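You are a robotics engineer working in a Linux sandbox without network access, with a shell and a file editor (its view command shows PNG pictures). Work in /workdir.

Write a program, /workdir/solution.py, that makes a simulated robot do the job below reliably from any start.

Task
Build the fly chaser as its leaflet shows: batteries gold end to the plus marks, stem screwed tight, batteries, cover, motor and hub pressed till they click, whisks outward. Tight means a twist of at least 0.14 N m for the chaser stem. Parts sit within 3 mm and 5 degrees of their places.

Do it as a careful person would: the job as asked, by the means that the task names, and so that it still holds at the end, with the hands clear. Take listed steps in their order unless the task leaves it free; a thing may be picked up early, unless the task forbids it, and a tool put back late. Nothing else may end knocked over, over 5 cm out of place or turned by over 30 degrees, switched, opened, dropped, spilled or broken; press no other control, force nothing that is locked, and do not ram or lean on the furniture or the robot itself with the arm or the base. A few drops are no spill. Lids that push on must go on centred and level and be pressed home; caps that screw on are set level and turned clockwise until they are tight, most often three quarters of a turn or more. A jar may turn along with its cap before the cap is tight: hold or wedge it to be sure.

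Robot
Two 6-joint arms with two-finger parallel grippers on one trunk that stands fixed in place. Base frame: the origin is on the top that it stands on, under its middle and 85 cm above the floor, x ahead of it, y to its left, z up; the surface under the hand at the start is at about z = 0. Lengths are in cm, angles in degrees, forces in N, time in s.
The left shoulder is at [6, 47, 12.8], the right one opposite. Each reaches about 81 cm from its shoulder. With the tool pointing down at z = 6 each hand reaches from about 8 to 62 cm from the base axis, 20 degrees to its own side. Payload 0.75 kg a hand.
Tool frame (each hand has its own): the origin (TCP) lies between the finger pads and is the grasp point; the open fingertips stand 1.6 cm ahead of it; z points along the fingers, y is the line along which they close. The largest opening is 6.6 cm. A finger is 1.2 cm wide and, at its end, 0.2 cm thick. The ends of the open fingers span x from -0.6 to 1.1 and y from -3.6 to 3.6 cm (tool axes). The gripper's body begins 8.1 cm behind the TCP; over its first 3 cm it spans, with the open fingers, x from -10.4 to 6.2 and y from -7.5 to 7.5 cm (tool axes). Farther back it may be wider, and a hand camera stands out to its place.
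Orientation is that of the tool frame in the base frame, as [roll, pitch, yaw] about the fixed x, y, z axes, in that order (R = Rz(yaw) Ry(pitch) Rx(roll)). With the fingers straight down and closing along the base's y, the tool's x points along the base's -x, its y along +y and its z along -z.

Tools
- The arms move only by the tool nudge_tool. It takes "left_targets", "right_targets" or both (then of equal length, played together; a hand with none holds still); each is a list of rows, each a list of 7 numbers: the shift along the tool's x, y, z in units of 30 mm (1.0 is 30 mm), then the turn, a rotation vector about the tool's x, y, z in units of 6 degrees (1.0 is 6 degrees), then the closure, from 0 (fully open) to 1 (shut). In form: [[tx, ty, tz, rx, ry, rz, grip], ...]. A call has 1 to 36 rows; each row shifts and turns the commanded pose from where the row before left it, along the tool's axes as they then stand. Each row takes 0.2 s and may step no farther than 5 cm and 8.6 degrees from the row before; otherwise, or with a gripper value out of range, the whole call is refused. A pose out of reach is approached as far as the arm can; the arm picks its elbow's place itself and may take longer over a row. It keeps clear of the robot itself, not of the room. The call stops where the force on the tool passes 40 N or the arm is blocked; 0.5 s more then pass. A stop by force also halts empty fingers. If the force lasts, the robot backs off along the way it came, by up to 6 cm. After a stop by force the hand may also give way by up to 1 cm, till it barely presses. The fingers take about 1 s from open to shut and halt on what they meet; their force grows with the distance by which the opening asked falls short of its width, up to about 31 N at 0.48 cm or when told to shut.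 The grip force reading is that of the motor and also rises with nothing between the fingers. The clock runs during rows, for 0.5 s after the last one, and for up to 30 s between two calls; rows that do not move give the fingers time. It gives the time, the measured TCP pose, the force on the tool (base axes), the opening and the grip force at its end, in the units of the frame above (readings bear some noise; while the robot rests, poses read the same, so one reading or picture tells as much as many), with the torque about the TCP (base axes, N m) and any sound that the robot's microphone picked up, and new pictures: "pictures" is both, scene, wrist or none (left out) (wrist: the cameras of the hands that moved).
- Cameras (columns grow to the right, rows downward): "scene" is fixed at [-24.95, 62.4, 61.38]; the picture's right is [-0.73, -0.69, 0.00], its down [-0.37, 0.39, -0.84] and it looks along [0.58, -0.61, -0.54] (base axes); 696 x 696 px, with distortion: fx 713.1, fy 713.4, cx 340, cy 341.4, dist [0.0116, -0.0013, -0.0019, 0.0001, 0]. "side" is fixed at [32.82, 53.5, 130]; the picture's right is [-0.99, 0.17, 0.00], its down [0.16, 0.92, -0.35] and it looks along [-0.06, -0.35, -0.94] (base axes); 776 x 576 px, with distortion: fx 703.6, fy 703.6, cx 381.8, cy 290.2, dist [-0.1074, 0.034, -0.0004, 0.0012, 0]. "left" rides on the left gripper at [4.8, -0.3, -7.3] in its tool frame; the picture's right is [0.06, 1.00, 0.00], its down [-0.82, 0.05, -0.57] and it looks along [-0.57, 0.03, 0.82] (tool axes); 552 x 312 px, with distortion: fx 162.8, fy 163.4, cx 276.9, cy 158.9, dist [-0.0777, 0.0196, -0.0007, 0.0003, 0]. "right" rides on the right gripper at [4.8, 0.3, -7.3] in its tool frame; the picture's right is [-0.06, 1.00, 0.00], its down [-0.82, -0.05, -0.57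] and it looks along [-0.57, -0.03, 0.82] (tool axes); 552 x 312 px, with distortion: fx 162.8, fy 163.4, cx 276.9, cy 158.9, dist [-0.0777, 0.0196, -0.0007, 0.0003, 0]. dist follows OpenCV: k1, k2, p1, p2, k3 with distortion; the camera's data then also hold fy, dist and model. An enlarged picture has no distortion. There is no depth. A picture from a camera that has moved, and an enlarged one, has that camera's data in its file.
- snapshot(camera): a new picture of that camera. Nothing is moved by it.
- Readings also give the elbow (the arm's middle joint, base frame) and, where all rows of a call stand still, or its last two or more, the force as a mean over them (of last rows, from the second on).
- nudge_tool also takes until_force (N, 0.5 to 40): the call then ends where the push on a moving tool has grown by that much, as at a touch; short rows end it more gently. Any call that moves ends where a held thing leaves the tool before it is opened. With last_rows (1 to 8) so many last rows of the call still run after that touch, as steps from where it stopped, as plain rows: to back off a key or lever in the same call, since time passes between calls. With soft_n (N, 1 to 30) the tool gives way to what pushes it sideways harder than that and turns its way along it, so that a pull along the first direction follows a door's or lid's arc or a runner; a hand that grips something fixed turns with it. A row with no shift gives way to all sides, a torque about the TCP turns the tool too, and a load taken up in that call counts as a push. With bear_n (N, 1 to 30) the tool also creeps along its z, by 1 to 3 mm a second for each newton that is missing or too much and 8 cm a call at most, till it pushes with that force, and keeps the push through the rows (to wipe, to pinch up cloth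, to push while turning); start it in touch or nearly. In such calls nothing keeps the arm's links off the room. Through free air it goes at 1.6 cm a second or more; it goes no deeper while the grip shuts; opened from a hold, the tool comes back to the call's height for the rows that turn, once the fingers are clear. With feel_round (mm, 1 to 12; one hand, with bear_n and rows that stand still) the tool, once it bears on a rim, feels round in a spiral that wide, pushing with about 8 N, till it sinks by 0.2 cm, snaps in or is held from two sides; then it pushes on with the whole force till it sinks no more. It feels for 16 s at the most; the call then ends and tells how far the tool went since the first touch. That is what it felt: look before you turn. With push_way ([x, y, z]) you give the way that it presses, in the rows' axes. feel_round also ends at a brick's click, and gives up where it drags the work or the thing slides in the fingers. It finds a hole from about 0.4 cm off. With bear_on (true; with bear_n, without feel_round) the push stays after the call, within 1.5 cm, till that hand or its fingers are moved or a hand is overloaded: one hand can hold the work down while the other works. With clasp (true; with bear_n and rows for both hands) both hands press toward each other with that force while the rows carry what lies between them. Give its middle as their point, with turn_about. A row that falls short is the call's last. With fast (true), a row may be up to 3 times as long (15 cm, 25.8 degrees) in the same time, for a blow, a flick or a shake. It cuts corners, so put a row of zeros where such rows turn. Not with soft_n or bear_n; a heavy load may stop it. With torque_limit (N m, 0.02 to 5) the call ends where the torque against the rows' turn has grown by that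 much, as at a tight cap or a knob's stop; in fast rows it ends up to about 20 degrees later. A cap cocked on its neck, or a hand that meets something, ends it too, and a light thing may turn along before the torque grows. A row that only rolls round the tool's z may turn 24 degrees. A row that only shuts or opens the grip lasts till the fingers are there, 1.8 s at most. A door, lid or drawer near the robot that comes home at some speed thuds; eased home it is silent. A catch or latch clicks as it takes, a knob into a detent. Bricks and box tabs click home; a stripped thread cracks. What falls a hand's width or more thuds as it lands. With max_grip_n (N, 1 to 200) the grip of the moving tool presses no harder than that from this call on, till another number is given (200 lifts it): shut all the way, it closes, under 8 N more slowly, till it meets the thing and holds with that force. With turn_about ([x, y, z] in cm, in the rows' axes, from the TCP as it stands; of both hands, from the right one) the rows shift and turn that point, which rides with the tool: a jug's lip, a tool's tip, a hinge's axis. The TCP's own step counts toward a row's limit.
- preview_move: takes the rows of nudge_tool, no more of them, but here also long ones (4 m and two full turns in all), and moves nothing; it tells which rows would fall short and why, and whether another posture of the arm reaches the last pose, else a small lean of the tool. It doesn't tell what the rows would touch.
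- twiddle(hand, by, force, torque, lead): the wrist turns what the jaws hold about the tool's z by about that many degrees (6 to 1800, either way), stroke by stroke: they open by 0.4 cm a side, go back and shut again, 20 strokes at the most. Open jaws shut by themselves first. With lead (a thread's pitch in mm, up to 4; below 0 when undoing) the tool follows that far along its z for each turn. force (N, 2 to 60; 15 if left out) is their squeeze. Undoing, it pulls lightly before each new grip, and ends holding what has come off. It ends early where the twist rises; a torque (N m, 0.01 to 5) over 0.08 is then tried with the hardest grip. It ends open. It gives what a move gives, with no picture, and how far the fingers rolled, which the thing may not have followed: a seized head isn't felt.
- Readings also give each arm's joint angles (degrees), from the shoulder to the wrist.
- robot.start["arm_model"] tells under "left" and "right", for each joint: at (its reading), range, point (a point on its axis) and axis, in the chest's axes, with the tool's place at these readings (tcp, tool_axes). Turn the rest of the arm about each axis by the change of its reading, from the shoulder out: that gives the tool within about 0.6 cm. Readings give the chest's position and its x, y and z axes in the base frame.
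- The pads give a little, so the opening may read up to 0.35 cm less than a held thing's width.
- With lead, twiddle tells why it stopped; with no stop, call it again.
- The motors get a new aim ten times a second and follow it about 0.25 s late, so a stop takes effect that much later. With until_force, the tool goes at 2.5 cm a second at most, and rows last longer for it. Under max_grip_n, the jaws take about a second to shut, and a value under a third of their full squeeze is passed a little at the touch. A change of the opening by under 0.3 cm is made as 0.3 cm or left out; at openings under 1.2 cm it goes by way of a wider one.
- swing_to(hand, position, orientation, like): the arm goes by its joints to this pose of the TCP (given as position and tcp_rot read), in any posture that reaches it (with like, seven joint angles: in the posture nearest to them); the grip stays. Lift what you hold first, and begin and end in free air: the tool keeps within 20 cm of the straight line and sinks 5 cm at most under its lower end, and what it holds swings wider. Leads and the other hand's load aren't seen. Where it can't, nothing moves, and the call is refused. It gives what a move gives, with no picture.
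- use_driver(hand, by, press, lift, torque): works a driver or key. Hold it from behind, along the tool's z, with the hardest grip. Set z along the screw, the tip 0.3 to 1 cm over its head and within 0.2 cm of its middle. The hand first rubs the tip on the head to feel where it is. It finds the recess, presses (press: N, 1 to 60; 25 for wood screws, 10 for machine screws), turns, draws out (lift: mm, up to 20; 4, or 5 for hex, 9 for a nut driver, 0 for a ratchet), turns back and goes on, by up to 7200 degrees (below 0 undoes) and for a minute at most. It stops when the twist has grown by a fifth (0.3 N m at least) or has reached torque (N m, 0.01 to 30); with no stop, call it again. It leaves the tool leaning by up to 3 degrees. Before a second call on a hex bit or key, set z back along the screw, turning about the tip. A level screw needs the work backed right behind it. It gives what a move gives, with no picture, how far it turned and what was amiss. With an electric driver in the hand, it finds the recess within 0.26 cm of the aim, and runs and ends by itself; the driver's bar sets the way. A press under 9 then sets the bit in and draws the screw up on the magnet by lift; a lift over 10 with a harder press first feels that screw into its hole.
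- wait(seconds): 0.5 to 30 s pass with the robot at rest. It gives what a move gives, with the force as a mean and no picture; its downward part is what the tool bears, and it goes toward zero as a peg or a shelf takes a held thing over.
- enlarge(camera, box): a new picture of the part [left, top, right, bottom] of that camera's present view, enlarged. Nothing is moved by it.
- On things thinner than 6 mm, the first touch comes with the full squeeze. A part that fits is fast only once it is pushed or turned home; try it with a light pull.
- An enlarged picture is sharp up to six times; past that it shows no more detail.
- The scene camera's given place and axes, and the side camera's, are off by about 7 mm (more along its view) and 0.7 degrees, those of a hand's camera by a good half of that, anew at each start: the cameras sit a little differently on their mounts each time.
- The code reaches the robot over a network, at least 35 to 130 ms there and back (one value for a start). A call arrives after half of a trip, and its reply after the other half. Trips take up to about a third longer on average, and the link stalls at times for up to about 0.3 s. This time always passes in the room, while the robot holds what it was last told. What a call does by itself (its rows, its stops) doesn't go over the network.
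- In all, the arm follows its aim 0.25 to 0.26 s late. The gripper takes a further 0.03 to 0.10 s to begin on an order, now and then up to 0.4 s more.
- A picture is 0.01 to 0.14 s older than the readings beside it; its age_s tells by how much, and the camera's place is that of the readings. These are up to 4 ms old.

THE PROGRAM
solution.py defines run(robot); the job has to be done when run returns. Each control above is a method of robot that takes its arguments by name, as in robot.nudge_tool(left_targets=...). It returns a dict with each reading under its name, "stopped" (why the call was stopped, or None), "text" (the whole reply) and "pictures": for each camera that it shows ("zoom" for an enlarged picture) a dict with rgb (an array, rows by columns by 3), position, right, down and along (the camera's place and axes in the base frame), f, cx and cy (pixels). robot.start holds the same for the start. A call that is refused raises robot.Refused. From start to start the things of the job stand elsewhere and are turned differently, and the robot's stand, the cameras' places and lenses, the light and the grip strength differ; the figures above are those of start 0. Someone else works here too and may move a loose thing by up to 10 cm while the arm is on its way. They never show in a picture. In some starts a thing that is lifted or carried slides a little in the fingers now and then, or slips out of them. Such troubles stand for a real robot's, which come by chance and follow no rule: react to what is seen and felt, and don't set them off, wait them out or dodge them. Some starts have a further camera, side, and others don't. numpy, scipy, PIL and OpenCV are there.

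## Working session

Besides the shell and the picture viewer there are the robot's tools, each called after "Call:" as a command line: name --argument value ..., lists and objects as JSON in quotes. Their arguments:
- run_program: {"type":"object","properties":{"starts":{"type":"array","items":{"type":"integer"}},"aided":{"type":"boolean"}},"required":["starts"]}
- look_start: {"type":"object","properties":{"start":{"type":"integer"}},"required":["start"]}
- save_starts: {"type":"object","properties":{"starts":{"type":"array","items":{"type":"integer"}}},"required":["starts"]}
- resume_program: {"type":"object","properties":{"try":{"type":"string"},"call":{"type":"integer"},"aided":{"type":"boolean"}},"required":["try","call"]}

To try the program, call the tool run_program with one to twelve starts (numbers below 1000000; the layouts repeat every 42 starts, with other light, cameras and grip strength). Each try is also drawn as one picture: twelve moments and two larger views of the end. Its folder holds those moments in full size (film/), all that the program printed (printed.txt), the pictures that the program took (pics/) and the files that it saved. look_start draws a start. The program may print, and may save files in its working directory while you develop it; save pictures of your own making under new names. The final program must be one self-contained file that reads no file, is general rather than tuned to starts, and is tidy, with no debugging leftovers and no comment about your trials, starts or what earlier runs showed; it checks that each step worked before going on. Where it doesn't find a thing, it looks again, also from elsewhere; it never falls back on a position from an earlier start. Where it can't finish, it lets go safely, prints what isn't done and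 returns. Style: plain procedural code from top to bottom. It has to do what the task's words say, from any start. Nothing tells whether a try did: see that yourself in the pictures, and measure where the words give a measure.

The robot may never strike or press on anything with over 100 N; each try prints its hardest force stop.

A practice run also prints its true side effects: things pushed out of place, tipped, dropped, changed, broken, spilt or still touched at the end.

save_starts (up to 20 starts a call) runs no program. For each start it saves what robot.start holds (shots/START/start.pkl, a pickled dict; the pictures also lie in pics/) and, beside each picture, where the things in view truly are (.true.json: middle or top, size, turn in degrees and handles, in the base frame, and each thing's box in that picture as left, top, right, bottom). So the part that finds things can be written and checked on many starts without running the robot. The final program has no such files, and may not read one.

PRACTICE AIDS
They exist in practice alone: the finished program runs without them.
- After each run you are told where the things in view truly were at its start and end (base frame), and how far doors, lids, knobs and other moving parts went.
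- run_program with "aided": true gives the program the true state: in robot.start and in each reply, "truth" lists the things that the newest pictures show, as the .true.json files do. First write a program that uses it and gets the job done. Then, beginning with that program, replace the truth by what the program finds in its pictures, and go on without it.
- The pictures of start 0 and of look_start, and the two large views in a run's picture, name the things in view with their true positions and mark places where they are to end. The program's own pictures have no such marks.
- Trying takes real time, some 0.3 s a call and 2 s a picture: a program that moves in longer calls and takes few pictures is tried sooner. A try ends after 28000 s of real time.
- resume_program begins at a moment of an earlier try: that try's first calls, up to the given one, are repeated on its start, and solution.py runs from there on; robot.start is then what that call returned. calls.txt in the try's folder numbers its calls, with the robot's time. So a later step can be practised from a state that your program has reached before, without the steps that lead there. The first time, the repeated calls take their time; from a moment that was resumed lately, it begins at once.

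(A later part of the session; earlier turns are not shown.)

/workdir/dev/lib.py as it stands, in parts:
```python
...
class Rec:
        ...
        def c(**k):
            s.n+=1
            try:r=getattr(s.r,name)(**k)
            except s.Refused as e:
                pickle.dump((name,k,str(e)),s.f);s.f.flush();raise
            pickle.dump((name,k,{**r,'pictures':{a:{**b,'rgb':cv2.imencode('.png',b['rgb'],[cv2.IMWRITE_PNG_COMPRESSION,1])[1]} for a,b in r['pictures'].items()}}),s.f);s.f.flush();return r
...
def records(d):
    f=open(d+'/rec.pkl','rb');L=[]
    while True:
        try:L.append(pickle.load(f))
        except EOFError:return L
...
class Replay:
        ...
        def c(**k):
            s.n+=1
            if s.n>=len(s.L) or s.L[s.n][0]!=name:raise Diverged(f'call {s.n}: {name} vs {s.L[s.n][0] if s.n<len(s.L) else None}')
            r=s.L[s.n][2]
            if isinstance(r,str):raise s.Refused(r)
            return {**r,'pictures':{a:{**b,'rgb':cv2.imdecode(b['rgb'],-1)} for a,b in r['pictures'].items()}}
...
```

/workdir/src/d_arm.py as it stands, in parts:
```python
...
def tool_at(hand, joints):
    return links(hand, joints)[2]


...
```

View /workdir/pics/a.png

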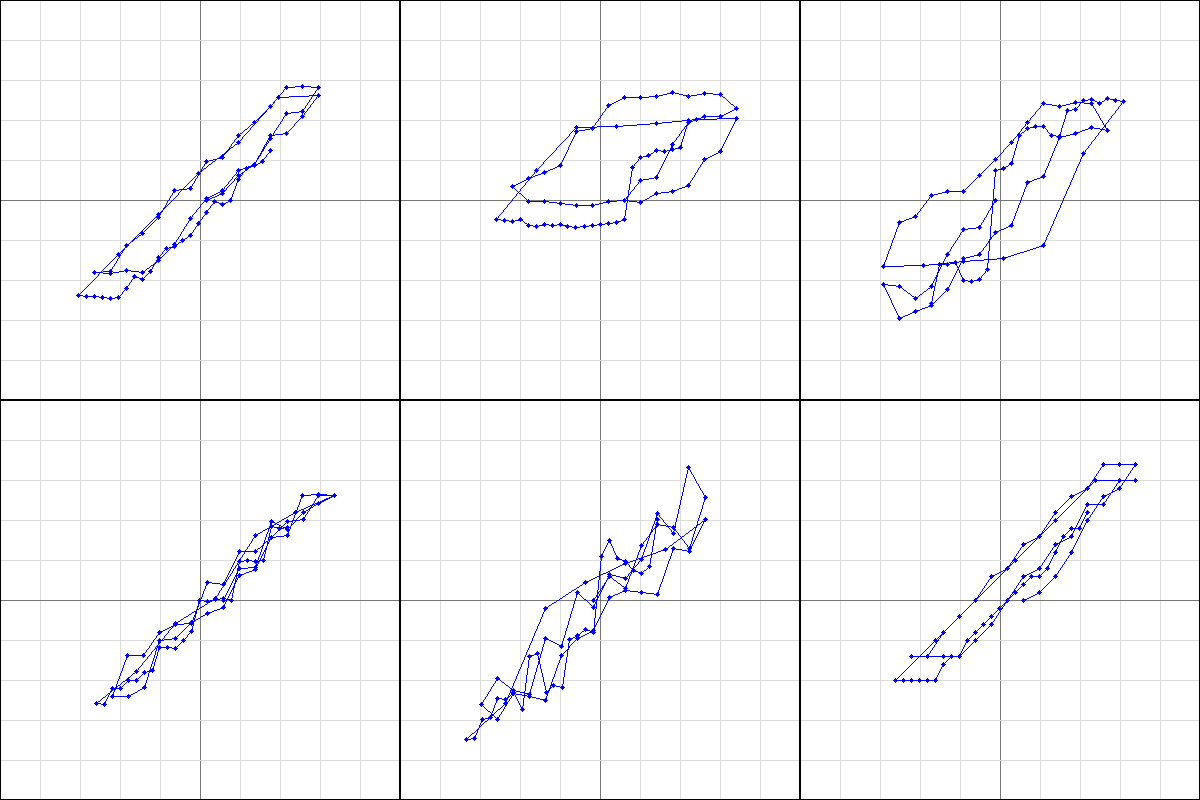

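```bash
cd /workdir; python - <<'E'
exec(open('/workdir/dev/lib.py').read())
D=pickle.load(open(glob.glob(f'/workdir/runs/027*/loop.pkl')[0],'rb'));c,q,g,t=map(np.array,zip(*D))
L=records(glob.glob('runs/027*')[0])
for k in range(20,len(c)):
    r=L[k+2][2]
    print(k,round(t[k]-t[k-1],2),round((c[k]-c[k-1])[0],1),'dq',q[k]-q[k-1],'tool err',gap(tool_at('right',c[k]),tool_at('right',q[k])),np.round(r['right_force']))
E
```

```text
20 1.0 -0.2 dq [-0.32 -0.07  0.07 -0.01  0.15 -0.3 ] tool err [-0.3   0.03 -2.34 -2.51  1.58  0.04] [ 1.  1. -4.]
21 1.0 -0.2 dq [-0.01 -0.1  -0.03 -0.5  -0.33  0.  ] tool err [-0.31  0.18 -2.31 -2.4   1.21  0.  ] [ 7. 14.  2.]
22 0.9 0.2 dq [-0.01 -0.18  0.33 -0.   -0.18  0.  ] tool err [-0.09  0.   -2.22 -2.3   0.9  -0.02] [ 9. 17.  2.]
23 1.0 0.2 dq [ 0.04 -0.01  0.02  0.11  0.32  0.  ] tool err [ 0.01 -0.19 -2.15 -2.47  0.87  0.01] [ 0. -1. -3.]
24 1.0 0.2 dq [-0.02 -0.03 -0.05  0.59 -0.03  0.  ] tool err [ 0.09 -0.21 -2.01 -2.02  1.05  0.01] [ 3.  5. -1.]
25 1.0 0.2 dq [ 0.14 -0.02  0.04  0.02 -0.05  0.2 ] tool err [ 0.2  -0.26 -1.93 -1.9   0.77 -0.06] [ 4.  8. -0.]
26 0.9 0.2 dq [ 0.21  0.   -0.24  0.2   0.56  0.2 ] tool err [ 0.13 -0.36 -1.73 -2.01  0.82 -0.05] [-2. -7. -4.]
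27 1.1 0.2 dq [ 0.32  0.05 -0.25  0.11  0.22  0.3 ] tool err [ 0.06 -0.32 -1.55 -1.89  0.66 -0.04] [ -4. -10.  -4.]
28 1.0 0.2 dq [ 0.25  0.02 -0.2   0.08  0.09  0.3 ] tool err [ 0.07 -0.29 -1.38 -1.68  0.42 -0.1 ] [-1. -3. -1.]
29 1.0 0.2 dq [ 0.09 -0.03 -0.2   0.4   0.41  0.1 ] tool err [ 0.06 -0.38 -1.17 -1.58  0.57 -0.09] [ -7. -14.  -4.]
30 0.9 0.2 dq [ 0.25  0.11 -0.2   0.08  0.09  0.3 ] tool err [ 0.07 -0.34 -1.07 -1.45  0.38 -0.15] [ -5. -10.  -2.]
31 1.0 0.2 dq [ 0.07  0.03 -0.    0.39 -0.02  0.1 ] tool err [ 0.12 -0.36 -1.01 -1.19  0.45 -0.17] [-2. -6. -0.]
32 1.0 0.2 dq [ 0.37  0.08 -0.04  0.03 -0.03  0.4 ] tool err [ 0.04 -0.29 -0.98 -1.09  0.22 -0.21] [-4. -9. -2.]
33 1.0 0.2 dq [ 0.02  0.33 -0.26  0.51  0.58  0.  ] tool err [ 0.06 -0.41 -1.07 -1.35  0.67 -0.16] [ -7. -15.  -4.]
34 0.9 0.2 dq [ 0.21  0.1  -0.08  0.   -0.03  0.3 ] tool err [ 0.13 -0.4  -1.04 -1.25  0.4  -0.28] [ -6. -14.  -3.]
35 1.0 0.2 dq [ 0.27  0.41 -0.56 -0.01  0.4   0.  ] tool err [ 0.16 -0.36 -1.04 -1.38  0.22 -0.02] [ -6. -14.  -4.]
36 1.0 -0.5 dq [-0.02 -0.01  0.02 -0.21 -0.37  0.  ] tool err [-0.28 -0.02 -1.25 -1.38  0.57 -0.02] [2. 3. 1.]
37 1.0 -0.5 dq [-0.56 -0.05  0.05 -0.28 -0.17 -0.5 ] tool err [-0.28  0.04 -1.43 -1.57  0.92 -0.05] [2. 6. 1.]
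38 0.9 -0.5 dq [-0.39 -0.04  0.04 -0.8  -0.24 -0.5 ] tool err [-0.24  0.11 -1.62 -1.92  0.78  0.04] [ 0.  3. -1.]
39 1.0 -0.5 dq [-0.52 -0.01  0.16 -0.31 -0.33 -0.5 ] tool err [-0.25  0.2  -1.9  -2.1   1.12  0.04] [ 8. 16.  2.]
40 1.0 -0.5 dq [-0.5  -0.53  1.15 -0.6  -1.19 -0.5 ] tool err [-0.2   0.22 -2.21 -2.08  1.02  0.02] [ 8. 17.  2.]
41 1.0 -0.5 dq [-0.51 -0.61  0.65 -0.4  -0.44 -0.5 ] tool err [-0.25  0.18 -2.19 -2.11  1.17  0.02] [ 8. 15.  2.]
42 1.0 0.1 dq [-0.01 -0.01  0.   -0.    0.01  0.  ] tool err [-0.13  0.1  -2.14 -2.08  1.02  0.  ] [ 8. 15.  1.]
43 0.9 0.1 dq [-0.   -0.01  0.03  0.2   0.23  0.  ] tool err [-0.12 -0.01 -2.11 -2.17  1.17  0.  ] [ 0.  3. -2.]
44 1.0 0.1 dq [-0.    0.02 -0.07 -0.    0.02  0.  ] tool err [ 0.   -0.06 -2.04 -2.11  1.02 -0.01] [ 2.  4. -1.]
45 1.0 0.1 dq [-0.01 -0.07  0.06  0.1   0.24  0.  ] tool err [ 0.05 -0.21 -1.97 -2.23  1.06 -0.02] [-1. -3. -5.]
46 1.0 0.1 dq [ 0.   -0.01 -0.02  0.   -0.01  0.  ] tool err [ 0.16 -0.26 -1.91 -2.16  0.9  -0.02] [ 2.  3. -2.]
47 0.9 0.1 dq [ 0.11  0.02 -0.11  0.1   0.09  0.2 ] tool err [ 0.15 -0.25 -1.83 -2.06  0.86 -0.11] [-0.  0. -2.]
48 1.0 0.1 dq [ 0.16 -0.01 -0.01  0.02 -0.21  0.1 ] tool err [ 0.17 -0.18 -1.77 -1.81  0.63 -0.06] [6. 9. 2.]
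49 1.0 0.1 dq [-0.03  0.01 -0.33  0.29  0.66  0.  ] tool err [ 0.16 -0.32 -1.57 -1.95  0.91 -0.08] [-2. -6. -3.]
50 1.0 0.1 dq [ 0.1  -0.03  0.01 -0.    0.03  0.2 ] tool err [ 0.18 -0.35 -1.51 -1.92  0.78 -0.19] [-2. -5. -4.]
51 1.0 0.1 dq [ 0.17 -0.01  0.11 -0.01 -0.48  0.1 ] tool err [ 0.22 -0.22 -1.51 -1.54  0.46 -0.13] [5. 9. 3.]
52 0.9 0.1 dq [ 0.11  0.02 -0.    0.1   0.09  0.1 ] tool err [ 0.19 -0.24 -1.49 -1.55  0.46 -0.11] [ 0. -1. -1.]
53 1.0 0.1 dq [ 0.02  0.01 -0.02  0.11 -0.03  0.1 ] tool err [ 0.26 -0.26 -1.45 -1.42  0.4  -0.2 ] [2. 3. 0.]
54 1.0 0.1 dq [ 0.08  0.01 -0.09  0.39  0.6   0.1 ] tool err [ 0.11 -0.38 -1.37 -1.66  0.85 -0.19] [ -4. -11.  -4.]
55 1.0 0.1 dq [ 0.07  0.01 -0.35 -0.01  0.05  0.1 ] tool err [ 0.21 -0.33 -1.15 -1.36  0.57 -0.23] [ -6. -14.  -4.]
56 1.0 0.1 dq [ 0.15  0.02 -0.07  0.02  0.08  0.1 ] tool err [ 0.2  -0.33 -1.09 -1.34  0.46 -0.2 ] [-4. -7. -1.]
57 0.9 0.1 dq [ 0.14  0.04 -0.02  0.01 -0.04  0.1 ] tool err [ 0.2  -0.31 -1.08 -1.28  0.33 -0.17] [-2. -8. -2.]
58 1.0 0.1 dq [ 0.14  0.64 -1.24 -0.02  0.94  0.1 ] tool err [ 0.25 -0.24 -0.99 -1.55  0.33 -0.13] [ -6. -14.  -3.]
59 1.0 0.1 dq [-0.04  0.13 -0.14  0.49  0.2   0.  ] tool err [ 0.23 -0.26 -1.   -1.47  0.71 -0.13] [ -7. -14.  -4.]
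60 1.0 0.1 dq [ 0.05  0.02 -0.01  0.02 -0.23  0.1 ] tool err [ 0.34 -0.22 -0.97 -1.22  0.49 -0.19] [2. 2. 2.]
61 0.9 0.1 dq [ 0.26  0.06  0.   -0.01 -0.03  0.2 ] tool err [ 0.24 -0.15 -0.98 -1.21  0.36 -0.14] [2. 1. 3.]
62 1.0 0.1 dq [ 0.13 -0.01  0.22  0.01 -0.11  0.2 ] tool err [ 0.23 -0.18 -1.05 -1.25  0.29 -0.22] [ 0. -2.  0.]
63 1.0 0.1 dq [ 0.05  0.03 -0.02  0.42 -0.03  0.1 ] tool err [ 0.18 -0.14 -1.02 -0.99  0.51 -0.25] [0. 1. 0.]
64 1.2 0.1 dq [ 0.04  0.02 -0.   -0.02  0.08  0.  ] tool err [ 0.26 -0.21 -1.   -1.05  0.4  -0.22] [-4. -7. -2.]
65 0.9 0.1 dq [ 0.14  0.34 -0.48  0.01  0.59  0.2 ] tool err [ 0.23 -0.24 -1.03 -1.4   0.48 -0.28] [ -7. -15.  -5.]
```

```bash
cd /workdir; ls; ls src dev; wc -l src/*.py dev/*.py; ls runs | tail -30
```

```text
dev
pics
runs
shots
solution.py
src
start0
dev:
__pycache__
c1.py
c2.py
c3.py
c4.py
cal.pkl
cal1.py
cal2.py
cal3.py
crop.py
fr1.py
g1.py
g2.py
jr.py
k0.py
lib.py
lp.py
m.py
m_base.py
m_finger.py
m_parts.py
m_room.py
m_whisk.py
mont.py
p1.py
pl.py
r1.py
sag.py
shapes_p.py
show.py
stiff.py
t1.py
tab.py
tab2.py
truth.pkl

src:
a_math.py
b_shapes.py
c_fit.py
d_arm.py
e_move.py
f_look.py
g_find.py
h_room.py
i_grasp.py
j_hold.py
j_seat.py
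k_job.py
    82 src/a_math.py
   139 src/b_shapes.py
   259 src/c_fit.py
   121 src/d_arm.py
   239 src/e_move.py
   167 src/f_look.py
   142 src/g_find.py
    95 src/h_room.py
   173 src/i_grasp.py
   125 src/j_hold.py
    48 src/j_seat.py
    18 src/k_job.py
    15 dev/c1.py
    15 dev/c2.py
    19 dev/c3.py
    15 dev/c4.py
    21 dev/cal1.py
    30 dev/cal2.py
    27 dev/cal3.py
    17 dev/crop.py
    13 dev/fr1.py
     6 dev/g1.py
    41 dev/g2.py
     5 dev/jr.py
    99 dev/k0.py
   150 dev/lib.py
     3 dev/lp.py
     5 dev/m.py
    33 dev/m_base.py
    55 dev/m_finger.py
    62 dev/m_parts.py
    47 dev/m_room.py
    35 dev/m_whisk.py
    17 dev/mont.py
     7 dev/p1.py
    14 dev/pl.py
     5 dev/r1.py
    18 dev/sag.py
    81 dev/shapes_p.py
     8 dev/show.py
    27 dev/stiff.py
    23 dev/t1.py
    20 dev/tab.py
    22 dev/tab2.py
  2563 total
009_start2
010_start24
011_start24
011_start28
011_start39
012_start28
013_start0
014_start0
015_start10
015_start12
015_start21
015_start33
015_start35
015_start5
016_start10
016_start33
017_start10
017_start33
018_start0
019_start0
020_start0
021_start0
022_start0
023_start18
023_start20
023_start35
024_start18
025_start18
026_start18
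027_start18
```

```bash
cd /workdir; cat src/a_math.py src/b_shapes.py
```

```text
from itertools import islice, product

import cv2
import numpy as np
from scipy.sparse.csgraph import dijkstra
from scipy.spatial import ConvexHull
from scipy.spatial.distance import cdist
from scipy.spatial.transform import Rotation

# ---------------------------------------------------------------------------
# Poses are 4 x 4 matrices; lengths are in cm and angles in degrees.
# ---------------------------------------------------------------------------

X, Y, Z = np.eye(3)


def rot(vector):
    return cv2.Rodrigues(np.radians(np.asarray(vector, float)))[0]


def rotvec(R):
    return np.degrees(Rotation.from_matrix(R[:3, :3]).as_rotvec())


def pose(R=None, p=(0, 0, 0)):
    T = np.eye(4)
    if R is not None:
        T[:3, :3] = R
    T[:3, 3] = p
    return T


def shift(*p):
    return pose(None, np.ravel(p))


def turn(vector):
    return pose(rot(vector))


def inv(T):
    return pose(T[:3, :3].T, -T[:3, :3].T @ T[:3, 3])


def apply(T, points):
    return np.asarray(points, float) @ T[:3, :3].T + T[:3, 3]


def norm(v):
    return np.linalg.norm(v, axis=-1)


def unit(v):
    return np.asarray(v, float) / (norm(v)[..., None] + 1e-12)


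def angle(a, b):
    return np.degrees(np.arccos(np.clip(unit(a) @ unit(b), -1, 1)))


def heading(v):
    return np.degrees(np.arctan2(v[1], v[0]))


def frames(x, z):
    """The rotation, or the stack of them, with this z axis whose x axis is nearest to x."""
    z = unit(z)
    y = unit(np.cross(z, x))
    return np.stack(np.broadcast_arrays(np.cross(y, z), y, z), -1)


def gap(A, B):
    """The shift and the turn, in world axes, that take pose A to pose B."""
    return np.r_[B[:3, 3] - A[:3, 3], rotvec(B[:3, :3] @ A[:3, :3].T)]


def moved(T, step):
    return pose(rot(step[3:]) @ T[:3, :3], T[:3, 3] + step[:3])


def ramp(v, low, high):
    return np.clip((v - low) / (high - low), 0, 1)


# ---------------------------------------------------------------------------
# Shapes: sets of painted convex solids.  Parts are drawn as they sit in the finished chaser.
# ---------------------------------------------------------------------------

NOTHING, HIDDEN, TEAL, RED, PINK, BLUE, GOLD, BLACK, WHITE, WOOD, HOLE, STEEL, GREEN, PAINTS = range(14)
PLAIN = (TEAL, RED, PINK, BLUE, BLACK, GREEN)
BOTH = (-1, 1)


def box(x, y, z, fillet=0.0):
    """The corners of a box; a single number stands for the span from minus it to it."""
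    x, y, z = ((-v, v) if np.isscalar(v) else v for v in (x, y, z))
    corners = np.array([(a, b, c) for a in x for b in y for c in z], float)
    if not fillet:
        return corners
    signs = np.sign(corners - corners.mean(0))
    ways = unit([w for w in np.ndindex(3, 3, 3) if max(w) == 2 and sum(w) != 3])
    return (corners[:, None] + fillet * signs[:, None] * (ways - 1)).reshape(-1, 3)


def lathe(profile, at=(0, 0), n=32):
    """The corners of a round solid about z, from pairs of radius and height."""
    a = np.arange(n) * 2 * np.pi / n
    return np.array([(at[0] + r * c, at[1] + r * s, z) for r, z in profile for c, s in zip(np.cos(a), np.sin(a))])


def along_x(corners):
    return corners[:, [2, 0, 1]]


def make_shape(solids):
    points, edges, sides, planes, balls = [], [], [], [], []
    for paint, corners in solids:
        hull = ConvexHull(corners)
        face, k = np.nonzero(hull.neighbors > np.arange(len(hull.neighbors))[:, None])
        normals = hull.equations[np.c_[face, hull.neighbors[face, k]], :3]
        bent = np.sum(normals[:, 0] * normals[:, 1], 1) < 0.99999
        edges.append(hull.simplices[face[:, None], (k[:, None] + [1, 2]) % 3][bent] + sum(map(len, points)))
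        sides.append(normals[bent])
        points.append(corners)
        planes.append(np.unique(hull.equations.round(5), axis=0).astype(np.float32))
        middle = (corners.min(0) + corners.max(0)) / 2
        balls.append([*middle, norm(corners - middle).max()])
    bounds = np.array([(corners.min(0), corners.max(0)) for corners in points], np.float32)
    points, edges, sides = map(np.concatenate, (points, edges, sides))
    skin = np.linspace(*points[edges.T], 16).reshape(-1, 3)
    skin = skin[np.unique(np.floor(skin / 1.1), axis=0, return_index=True)[1]]
    return dict(points=points, edges=edges, sides=sides, planes=planes, skin=np.c_[skin, np.full(len(skin), 0.3)],
                sharp=np.sum(sides[:, 0] * sides[:, 1], 1) < 0.75, balls=np.array(balls), bounds=bounds,
                paint=np.array([paint for paint, _ in solids]))


HOLDER_X, CELL_Y, STUD_X, DECK_Z, BOARD_Z = -3.0, 1.61, 4.68, 2.19, 0.8
SOCKET_X = 1.99


def base_solids():
    deck, stud = DECK_Z, (STUD_X, 0)
    solids = [(TEAL, box(7.3, 4.48, (0, deck), 0.26)),
              (BLACK, box((-6.3, 0.3), 2.71, (deck - 0.1, deck + 0.01))),
              (BLACK, lathe([(1.41, deck), (1.41, 2.44), (1.36, 2.49)], stud)),
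              (STEEL, lathe([(0.375, 2.49), (0.375, 3.73), (0.275, 3.85)], stud, 16))]
    for j in BOTH:
        y = j * CELL_Y
        solids += [(BLACK, box((HOLDER_X + j * 3.13, HOLDER_X + j * 3.41), 3.0, (deck, 4.2))),
                   (GOLD, box((-2.88, -0.36), (y - 0.675, y + 0.675), (deck, deck + 0.02)))]
        for k in BOTH:
            clip = (HOLDER_X + k * 1.5, HOLDER_X + k * 2.1)
            solids += [(BLACK, box((HOLDER_X + k * 1.22, HOLDER_X + k * 3.41), (j * 2.72, j * 3.0), (deck, 4.2))),
                       (BLACK, box(clip, (y - 0.8, y + 0.8), (deck, deck + 0.37))),
                       (STEEL, box((HOLDER_X + k * 2.67, HOLDER_X + k * 3.1), (y - 0.37, y + 0.37), (deck + 0.3, 3.76)))]
            solids += [(BLACK, box(clip, (y + i * 0.8, y + i * 0.95), (deck, deck + 1.2))) for i in BOTH]
    return solids


def hub_solids():
    solids = [(RED, lathe([(0.895, 0), (0.895, 1.59)])), (RED, box(2.0, 0.5, (0, 1.589))),
              (HOLE, lathe([(0.36, -0.005), (0.36, 1.595)], n=16))]
    for k in BOTH:
        solids += [(RED, box((k * 1.27, k * 2.7), 0.72, (0, 1.59))),
                   (HOLE, box((k * SOCKET_X - 0.415, k * SOCKET_X + 0.415), 0.415, (0.4, 1.595)))]
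    return solids


def whisk_solids():
    rim = [(0.8, 0.51), (9.8, 1.39), (13.27, 1.23), (13.75, 1.03), (13.95, 0.55)]
    return [(BLACK, box(0.8, 0.7, (0, 1.6), 0.12)), (BLACK, box(0.4, 0.4, (-1.21, 0.2), 0.1)),
            (PINK, np.array([(x, k * y, z) for x, y in rim for k in BOTH for z in (0.91, 1.09)]))] + [
        (STEEL, lathe([(r, 1.04), (r, 1.1)], (x, 0), 20)) for x, r in ((6.9, 0.59), (9.41, 0.79), (12.12, 0.89))]


def board_solids():
    solids = [(WOOD, box(11.45, 31, (0, BOARD_Z))), (WOOD, box((-2.2, 8.7), (18.15, 18.85), (BOARD_Z, 3.08)))]
    solids += [(WOOD, box((x - 0.68, x + 0.68), (27.37, 28.73), (BOARD_Z, 2.1))) for x in (0.03, 6.52)]
    for y in CRADLES:
        solids += [(WOOD, box((-8.35, -6.35), (y - 0.2, y + 0.2), (BOARD_Z, 1.1)))]
        solids += [(WOOD, box((-7.35 + k * 0.75, -7.35 + k * 1.0), (y - 0.2, y + 0.2), (BOARD_Z, 1.9))) for k in BOTH]
    return solids


def finger_solids(opening, paint):
    """The two fingers in the tool frame: first their wedges, then their heels."""
    wedge = np.array([(x, y, z) for x, z, ys in ((-0.1, 1.55, (0, 0.08)), (0.93, 1.47, (0, 0.08)),
                                                 (-1.78, -3, (0.46, 1.97)), (1.83, -3, (0.46, 1.97))) for y in ys])
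    heel = np.array([(x, y, z) for x, z, out in ((-1.78, -3, 2.0), (1.9, -2.9, 2.3), (2.55, -3.9, 2.6), (2.75, -5, 2.8),
                                                 (1.9, -8, 3.4), (-1.6, -8, 3.2), (-2.7, -5, 2.8)) for y in (0.46, out)])
    return [(tint, (corners + [0, opening / 2, 0]) * [1, k, 1]) for tint, corners in ((paint, wedge), (HIDDEN, heel)) for k in BOTH]


CRADLES = (14.3, 17.9, 23.3, 26.9)
SHAPES = {name: make_shape(solids) for name, solids in dict(
    base=base_solids(),
    battery=[(BLUE, along_x(lathe([(0.64, -2.5), (0.72, -2.42), (0.72, 0.66)], n=24))),
             (GOLD, along_x(lathe([(0.72, 0.66), (0.72, 2.28), (0.64, 2.36)], n=24))),
             (GOLD, along_x(lathe([(0.27, 2.36), (0.27, 2.5)], n=12)))],
    cover=[(WHITE, box(3.75, 3.37, (0, 2.31))), (WHITE, box(2.01, 0.66, (2.0, 3.86), 0.15))],
    stem=[(STEEL, lathe([(1.09, 0), (1.09, 12)])), (STEEL, lathe([(0.595, 12), (0.595, 13.2), (0.45, 13.4)], n=20))],
    motor=[(TEAL, lathe([(1.63, 0), (1.7, 0.07), (1.7, 2.98)])), (WHITE, lathe([(1.705, 2.98), (1.705, 3.6)])),
           (TEAL, lathe([(1.7, 3.6), (1.7, 4.13), (1.46, 4.48)])), (HOLE, lathe([(0.64, -0.005), (0.64, 1)], n=20)),
           (STEEL, lathe([(0.25, 4.48), (0.25, 5.53), (0.15, 5.68)], n=12))],
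    hub=hub_solids(),
    whisk=whisk_solids(),
    board=board_solids(),
    leaflet=[(WHITE, np.array([(x + d, y, z) for x, z in ((-9.6, 0.75), (4.7, 26.5)) for y in (-21, 21) for d in (0, 0.15)]))],
    scale=[(GREEN, box((-6.9, 8.6), 8.25, (0, 17), 1.0)), (STEEL, box((-8.9, 10.0), 9.9, (19.9, 20.3))),
           (WHITE, along_x(lathe([(7.6, -8.3), (7.6, -6.8)], (0, 8.5))))],
    printer=[(BLACK, box((-9.4, 5.7), 5.9, (0, 7.7), 0.3)), (BLACK, box((-15.7, -9.4), 3.95, (0, 3.05), 0.3)),
             (BLACK, box((-3.75, 5.7), 5.9, (7.7, 10.6), 0.6)), (WHITE, lathe([(1, 7.7), (1, 7.95)], (-7.3, -2.5), 12))],
    table=[(HIDDEN, box(150, 150, (-5, 0)))],
    trunk=[(HIDDEN, lathe([(5.6, 0), (5.6, 8)], n=12)),
           (HIDDEN, np.r_[lathe([(3, 8)], n=8), lathe([(3, 60)], (-18, 0), 8)])] + [
        (HIDDEN, lathe(profile, (6, 47 * k), 12)) for k in BOTH for profile in ([(11, 0), (11, 1)], [(7, 0), (7, 8), (5, 16)])],
).items()}


def make_body(name, T, **more):
    return dict(name=name, shape=SHAPES[name], T=T, **more)
```

```bash
cd /workdir; cat src/e_move.py src/d_arm.py
```

```text
# ---------------------------------------------------------------------------
# Moving.  Poses and postures are the true ones: the readings plus the offsets found by calibration.
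# ---------------------------------------------------------------------------

STICTION = np.array([0.24, 0.58, 0.46, 0.12, 0.08, 0.3])
STIFFNESS = np.array([1.2, 3.7, 3.2, 1.1, 1.3, 0.4])
DOWN = rot(180 * Y)
HOME = {hand: joints_for(hand, pose(DOWN, (24, 0.8 * SHOULDER[hand][1], 30))) for hand in HANDS}
state = {}


class Trouble(Exception):
    """A step did not work."""


def begin(robot):
    state.clear()
    state.update(robot=robot, reading=robot.start, stirred=False, doubt=0.0, things=[], random=np.random.default_rng(0))
    for hand in HANDS:
        state[hand] = dict(offsets=np.zeros(6), mount=MOUNTS[hand].copy(), closure=0.0, held=None, command=None, way=np.zeros(6))


def read_tool(hand):
    reading = state['reading']
    return pose(Rotation.from_euler('xyz', reading[hand + '_tcp_rot'], degrees=True).as_matrix(), reading[hand + '_position'])


def read_joints(hand):
    """The joint readings, sharpened by the finer reading of the tool's place."""
    joints = np.delete(state['reading'][hand + '_joint angles'], 2)
    miss = read_tool(hand)[:3, 3] - tool_at(hand, joints)[:3, 3]
    return joints + np.linalg.lstsq(jacobian(hand, joints)[:3], miss, rcond=0.05)[0]


def jacobian(hand, joints, point=(0, 0, 0)):
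    """The shift of a point on the tool, and the tool's turn, per degree of each joint."""
    T = tool_at(hand, joints) @ shift(point)
    return np.column_stack([gap(T, near @ shift(point)) for near in tool_at(hand, joints + 0.01 * np.eye(6))]) / 0.01


def posture(hand):
    return read_joints(hand) + state[hand]['offsets']


def tool(hand):
    return tool_at(hand, posture(hand))


def opening(hand):
    return state['reading'][hand + '_opening']


def call(control, **arguments):
    """Uses a control of the robot and keeps the readings, and the places of held things, up to date."""
    before = {hand: read_joints(hand) for hand in HANDS}
    try:
        reply = getattr(state['robot'], control)(**arguments)
    except state['robot'].Refused as refusal:
        raise Trouble(f'the robot refused: {refusal}')
    state['reading'], state['stirred'] = reply, control != 'wait'
    for hand in HANDS:
        arm, went = state[hand], read_joints(hand) - before[hand]
        arm['way'] = np.where(abs(went) > 0.12, np.sign(went), arm['way'])
        if reply['stopped']:
            arm['command'] = None
        if arm['held'] is not None:
            arm['held']['T'] = tool(hand) @ arm['held']['in_hand']
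    return reply


def sag(hand, joints):
    """How far the arm's weight pulls each joint off its command."""
    return 1.18 * jacobian(hand, joints, -HAND_LENGTH * Z)[2] + 1.05 * jacobian(hand, joints)[2] * [0, 0, 0, 1, 1, 0]


def swing(hand, joints):
    """Goes to a posture along a straight line in joint space."""
    command = joints - state[hand]['offsets'] + sag(hand, joints) + STICTION * np.clip(joints - posture(hand), -1, 1)
    T = tool_at(hand, command)
    reply = call('swing_to', hand=hand, position=T[:3, 3].tolist(), like=np.insert(command, 2, 0).tolist(),
                 orientation=Rotation.from_matrix(T[:3, :3]).as_euler('xyz', degrees=True).tolist())
    if not reply['stopped']:
        state[hand]['command'] = command
    return reply


def send(hand, commands, **options):
    """Runs through commanded joint angles, one row for each."""
    arm = state[hand]
    poses = tool_at(hand, np.vstack([arm['command'], commands]))
    steps = np.linalg.inv(poses[:-1]) @ poses[1:]
    rows = [[*(D[:3, 3] / 3).tolist(), *(rotvec(D) / 6).tolist(), arm['closure']] for D in steps]
    arm['way'] = np.clip(arm['way'] + (commands[-1] - arm['command']) / STICTION, -1, 1)
    arm['command'] = commands[-1]
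    return call('nudge_tool', pictures='none', **{hand + '_targets': rows}, **options)


def follow(hand, postures, **options):
    """Follows postures closely: each joint's command leads by its stiction in the way that it is going."""
    arm = state[hand]
    now = last = posture(hand)
    if arm['command'] is None:
        arm['command'] = read_joints(hand)
    way, commands = arm['way'], []
    for joints in postures:
        going = abs(joints - last) > 0.08
        way, last = np.where(going, np.sign(joints - last), way), np.where(going, joints, last)
        commands.append(arm['command'] + joints - now + STICTION * (way - arm['way']))
    return send(hand, np.array(commands), **options)


def lean(hand, force, point, rows=4):
    """Adds a force, in N, to what a point on the tool presses with: each joint is strained by its share."""
    arm = state[hand]
    if arm['command'] is None:
        arm['command'] = read_joints(hand)
    torques = np.degrees(force @ jacobian(hand, posture(hand), point)[:3]) / 100
    return send(hand, np.linspace(arm['command'], arm['command'] + torques / STIFFNESS, rows + 1)[1:])


def relax(hand):
    """Takes the strain out of an arm that presses or pulls."""
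    if state[hand]['command'] is not None:
        joints = read_joints(hand)
        send(hand, np.linspace(state[hand]['command'], joints + sag(hand, joints), 5)[1:])
        state[hand]['way'] = np.zeros(6)


def line_of(A, B, pace):
    """Evenly spaced poses from A, which is left out, to B."""
    step = gap(A, B)
    count = int(min(max(norm(step[:3]) / pace, norm(step[3:]) / 6), 35)) + 1
    return np.array([moved(A, step * k / count) for k in range(1, count + 1)])


def glide(hand, T, pace=1.5, **options):
    """Moves the tool along a straight line, by so many cm a row."""
    postures = joints_for(hand, line_of(tool(hand), T, pace), posture(hand))
    if joint_room(postures).min() < 0:
        raise Trouble('the way is out of reach')
    return follow(hand, postures, **options)


def settle(hand, T, point=(0, 0, 0), within=0.04, way=Z):
    """Brings a point on the tool to where it is at pose T; across a way, the light wrist joints make up the last of the miss."""
    across = np.eye(3) - np.outer(way, way)
    for _ in range(6):
        now = posture(hand)
        miss = gap(tool(hand) @ shift(point), T @ shift(point))
        if norm(across @ miss[:3]) < within and abs(miss[:3] @ way) < 0.15 and norm(miss[3:]) < 0.9:
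            break
        step = joints_for(hand, T, now) - now
        if abs(miss[:3] @ way) < 0.15 and norm(miss[3:]) < 0.9 and abs(step[3:5]).max() < 0.7 and norm(miss[:3]) < 0.2:
            step = np.zeros(6)
            step[3:5] = np.linalg.lstsq(across @ jacobian(hand, now, point)[:3, 3:5], across @ miss[:3], rcond=0.2)[0]
        follow(hand, [now + step])


def grip(hand, width):
    arm = state[hand]
    arm['closure'] = float(np.clip(1 - width / FULL_OPENING, 0, 1))
    return call('nudge_tool', pictures='none', **{hand + '_targets': [[0.0] * 6 + [arm['closure']]]})


def things_but(*left_out):
    return [body for body in state['things'] if not any(body is other for other in left_out)]


def arm_body(hand):
    return dict(balls=arm_balls(hand, posture(hand), hand_balls(opening(hand))))


def obstacles(hand, *left_out):
    return things_but(state[hand]['held'], *left_out) + [arm_body(OTHER[hand])]


def tool_balls(hand):
    balls, held = hand_balls(opening(hand)), state[hand]['held']
    return balls if held is None else np.vstack([balls, carried(held['in_hand'], held['shape']['skin'])])


def room_at(hand, postures, bodies, balls=None):
    """The clearance of the arm, and of what it holds, at postures."""
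    return clearance(arm_balls(hand, postures, tool_balls(hand) if balls is None else balls), bodies).min(-1)


def strides(hand, a, b, length):
    """How many pieces a joint move must be cut into for no part of the arm to go farther than a length in each."""
    return int(abs(b - a) @ [0.9, 0.9, 0.7, 0.3, 0.4, 0.22] / length) + 1


def route(hand, goal, margin=2.8):
    """Postures, joined by straight joint moves, that lead clear of everything to the goal."""
    start, bodies, balls = posture(hand), obstacles(hand), tool_balls(hand)
    ends = room_at(hand, np.array([start, goal]), bodies, balls)
    for count in (0, 30, 120, 300) if ends[1] > 0.2 else ():
        seeds = np.array([start, goal, (start + goal) / 2, HOME[hand]])
        vias = seeds[np.arange(count) % 4] + state['random'].normal(size=(count, 6)) * [14, 14, 14, 25, 25, 25] - [0, 10, 0, 0, 0, 0]
        vias = vias[(joint_room(vias) > 3) & (vias[:, 2] < 140)]
        nodes = np.vstack([start, goal, vias[room_at(hand, vias, bodies, balls) > margin] if count else vias])
        cost = cdist(*[nodes * [1, 1, 1, 0.5, 0.6, 0.3]] * 2) + 20
        free = set()
        for _ in range(150):
            far, before = dijkstra(cost, indices=1, return_predecessors=True)
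            if np.isinf(far[0]):
                break
            path = [0]
            while path[-1] != 1:
                path.append(before[path[-1]])
            for a, b in zip(path, path[1:]):
                if (a, b) not in free:
                    way = np.linspace(nodes[a], nodes[b], strides(hand, nodes[a], nodes[b], 3) + 1)
                    apart = norm(tool_at(hand, way)[:, None, :3, 3] - tool_at(hand, nodes[:2])[:, :3, 3])
                    needed = np.minimum((ends - 0.3 + 0.15 * apart).min(1), margin)
                    if (room_at(hand, way, bodies, balls) < needed).any():
                        cost[a, b] = cost[b, a] = np.inf
                        break
                    free.add((a, b))
            else:
                return nodes[path]
    raise Trouble(f'no free way for the {hand} arm')


def travel(hand, goal):
    """Takes the arm to a posture by a free way."""
    path = route(hand, goal)
    for a, b in zip(path, path[1:]):
        places = tool_at(hand, np.linspace(a, b, 9))[:, :3, 3]
        count = int(max(norm(np.diff(places, axis=0)).sum() / 28, (places[[0, -1], 2].min() - places[:, 2].min()) / 2.5)) + 1
        for joints in np.linspace(a, b, count + 1)[1:]:
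            if swing(hand, joints)['stopped']:
                raise Trouble(f'the {hand} arm was stopped on its way')


def park(hand):
    if abs(posture(hand) - HOME[hand]).max() > 4:
        travel(hand, HOME[hand])


# ---------------------------------------------------------------------------
# The arms: kinematics and clearance
# ---------------------------------------------------------------------------

HANDS = ('left', 'right')
OTHER = dict(left='right', right='left')
SHOULDER = dict(left=np.array([6, 47, 12.8]), right=np.array([6, -47, 12.8]))
SIGNS = dict(left=np.array([-1, 1, 1, -1, 1, -1]), right=np.ones(6))
LOWEST, HIGHEST = np.array([-175, -104, 2, -175, -105, -175]), np.array([175, 70, 178, 175, 126, 175])
UPPER_ARM, FOREARM, HAND_LENGTH = np.array([5.955, 0, 30]), 30.0, 19.98
MOUNTS = dict(left=pose(rot([-28.05, -26.48, 83.54]), (4.77, -0.27, -7.37)),
              right=pose(rot([-26.78, -28.58, 90.17]), (4.8, 0.27, -7.37)))
FULL_OPENING = 6.6


def hinge(axis, degrees):
    """Turns about the axis with this number, as a stack of poses."""
    i, j = (axis + 1) % 3, (axis + 2) % 3
    T = np.zeros(np.shape(degrees) + (4, 4)) + np.eye(4)
    T[..., i, i] = T[..., j, j] = np.cos(np.radians(degrees))
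    T[..., j, i] = np.sin(np.radians(degrees))
    T[..., i, j] = -T[..., j, i]
    return T


def links(hand, joints):
    """The poses of upper arm, forearm and tool, for one set of joint angles or many."""
    a = np.moveaxis(joints * SIGNS[hand], -1, 0)
    upper = shift(SHOULDER[hand]) @ hinge(2, a[0]) @ hinge(1, a[1])
    fore = upper @ shift(UPPER_ARM) @ hinge(1, a[2])
    return upper, fore, fore @ shift(FOREARM * Z) @ hinge(2, a[3]) @ hinge(1, a[4]) @ hinge(2, a[5]) @ shift(HAND_LENGTH * Z)


def tool_at(hand, joints):
    return links(hand, joints)[2]


def joints_for(hand, T, near=None):
    """Joint angles for tool poses, with the wrist least twisted or nearest to a posture; nan where out of reach."""
    x, y, z = np.moveaxis(T[..., :3, 3] - HAND_LENGTH * T[..., :3, 2] - SHOULDER[hand], -1, 0)
    upper, kink = norm(UPPER_ARM), np.arctan2(UPPER_ARM[0], UPPER_ARM[2])
    cos = (x ** 2 + y ** 2 + z ** 2 - upper ** 2 - FOREARM ** 2) / (2 * upper * FOREARM)
    bend = np.arccos(np.where(abs(cos) < 1, cos, np.nan))
    lean = np.arctan2(np.hypot(x, y), z) - np.arctan2(FOREARM * np.sin(bend), upper + FOREARM * cos)
    arm = np.degrees([np.arctan2(y, x), lean - kink, bend + kink])
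    M = hinge(1, -arm[1] - arm[2]) @ hinge(2, -arm[0]) @ T
    both = [np.stack([*arm, *np.degrees([np.arctan2(k * M[..., 1, 2], k * M[..., 0, 2]), k * np.arccos(M[..., 2, 2].clip(-1, 1)),
                                         np.arctan2(k * M[..., 2, 1], -k * M[..., 2, 0])])], -1) * SIGNS[hand] for k in BOTH]
    cost = [abs(q[..., 3:4]) if near is None else abs(q - near)[..., 3:5].sum(-1, keepdims=True) for q in both]
    return np.where(cost[0] < cost[1], *both)


def joint_room(joints):
    """Degrees that a posture keeps from the joints' stops and from the straight elbow."""
    room = np.minimum(np.minimum(joints - LOWEST, HIGHEST - joints).min(-1), joints[..., 2] - 22)
    return np.nan_to_num(room, nan=-99)


def ball_row(a, b, radius, count):
    return np.column_stack([np.linspace(a, b, count), np.full(count, radius)])


FINGER_BALLS = np.concatenate([ball_row((x0, y, z), (x1, y, z), r, 4) for x0, x1, y, z, r in (
    (-0.4, 0.85, 0.1, 1.48, 0.1), (-0.4, 0.9, 0.18, 1.0, 0.17), (-0.4, 0.9, 0.3, 0.45, 0.26), (-0.45, 0.9, 0.47, -0.2, 0.36),
    (-0.6, 0.95, 0.7, -1.0, 0.5), (-0.8, 1.05, 0.97, -2.0, 0.65), (-1.1, 1.4, 1.3, -3.2, 0.85), (-1.6, 1.7, 1.6, -4.8, 1.15),
    (-0.7, 0.7, 1.9, -6.8, 1.4))])
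HAND_BALLS = np.concatenate([
    ball_row((-1.0, -6.1, -9.3), (-1.0, 6.1, -9.3), 1.7, 7), ball_row((1.0, -6.1, -9.3), (1.0, 6.1, -9.3), 1.7, 7),
    ball_row((0, 0, -12.2), (0, 0, -20), 3.5, 4), ball_row((3.2, 0, -9), (5, 0, -8), 1.3, 2),
    ball_row((-6.7, -1.2, -12), (-6.7, 1.2, -12), 1.9, 2), ball_row((-8.9, -1.2, -10.8), (-8.9, 1.2, -10.8), 1.9, 2),
    ball_row((-4, 0, -12), (-4, 0, -12), 1.8, 1)])
FOREARM_BALLS = np.concatenate([ball_row((0, 0, 0), (0, 0, 0), 5, 1), ball_row((0, 0, 4), (0, 0, 27), 3.9, 7)])
UPPER_BALLS = ball_row((0, 0, 14), (0, 0, 30), 3.6, 5)
FINGERS = 2 * len(FINGER_BALLS)


def carried(T, balls):
    """Balls, given in the frame of a pose or of a stack of poses, in the world."""
    middles = balls[:, :3] @ np.swapaxes(T[..., :3, :3], -1, -2) + T[..., None, :3, 3]
    return np.concatenate([middles, np.broadcast_to(balls[:, 3:], middles.shape[:-1] + (1,))], -1)


def hand_balls(opening):
    return np.concatenate([(FINGER_BALLS + [0, opening / 2, 0, 0]) * [1, k, 1, 1] for k in BOTH] + [HAND_BALLS])


def arm_balls(hand, joints, tool_balls):
    """Balls that cover an arm, beginning with those that ride on its tool."""
    upper, fore, tool = links(hand, joints)
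    return np.concatenate([carried(tool, tool_balls), carried(fore, FOREARM_BALLS), carried(upper, UPPER_BALLS)], -2)


def off_box(points, low, high):
    out = np.maximum(low - points, points - high)
    return norm(np.maximum(out, 0)) + np.minimum(out.max(-1), 0)


def clearance(balls, bodies, most=4.0):
    """How far each ball is from the bodies, less the leeway that a body asks for."""
    flat = balls.reshape(-1, 4).astype(np.float32)
    room = np.full(len(flat), most, np.float32)
    for body in bodies:
        radii = flat[:, 3] + np.float32(body.get('leeway', 0))
        if 'balls' in body:
            local, middles = flat[:, :3], body['balls'][:, :3]
            rows = np.flatnonzero(off_box(local, middles.min(0) - 5, middles.max(0) + 5) - radii < room)
            apart = cdist(local[rows], middles) - body['balls'][:, 3]
            room[rows] = np.minimum(room[rows], apart.min(1) - radii[rows])
            continue
        bounds = body['shape']['bounds']
        local = apply(inv(body['T']), flat[:, :3]).astype(np.float32)
        near = np.flatnonzero(off_box(local, bounds[:, 0].min(0), bounds[:, 1].max(0)) - radii < room)
        for (low, high), planes in zip(bounds, body['shape']['planes']) if len(near) else ():
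            apart = off_box(local[near], low, high) - radii[near]
            close = apart < room[near]
            rows = near[close]
            outside = (local[rows] @ planes[:, :3].T + planes[:, 3]).max(1) - radii[rows]
            room[rows] = np.minimum(room[rows], np.maximum(apart[close], outside))
    return room.reshape(balls.shape[:-1])
```

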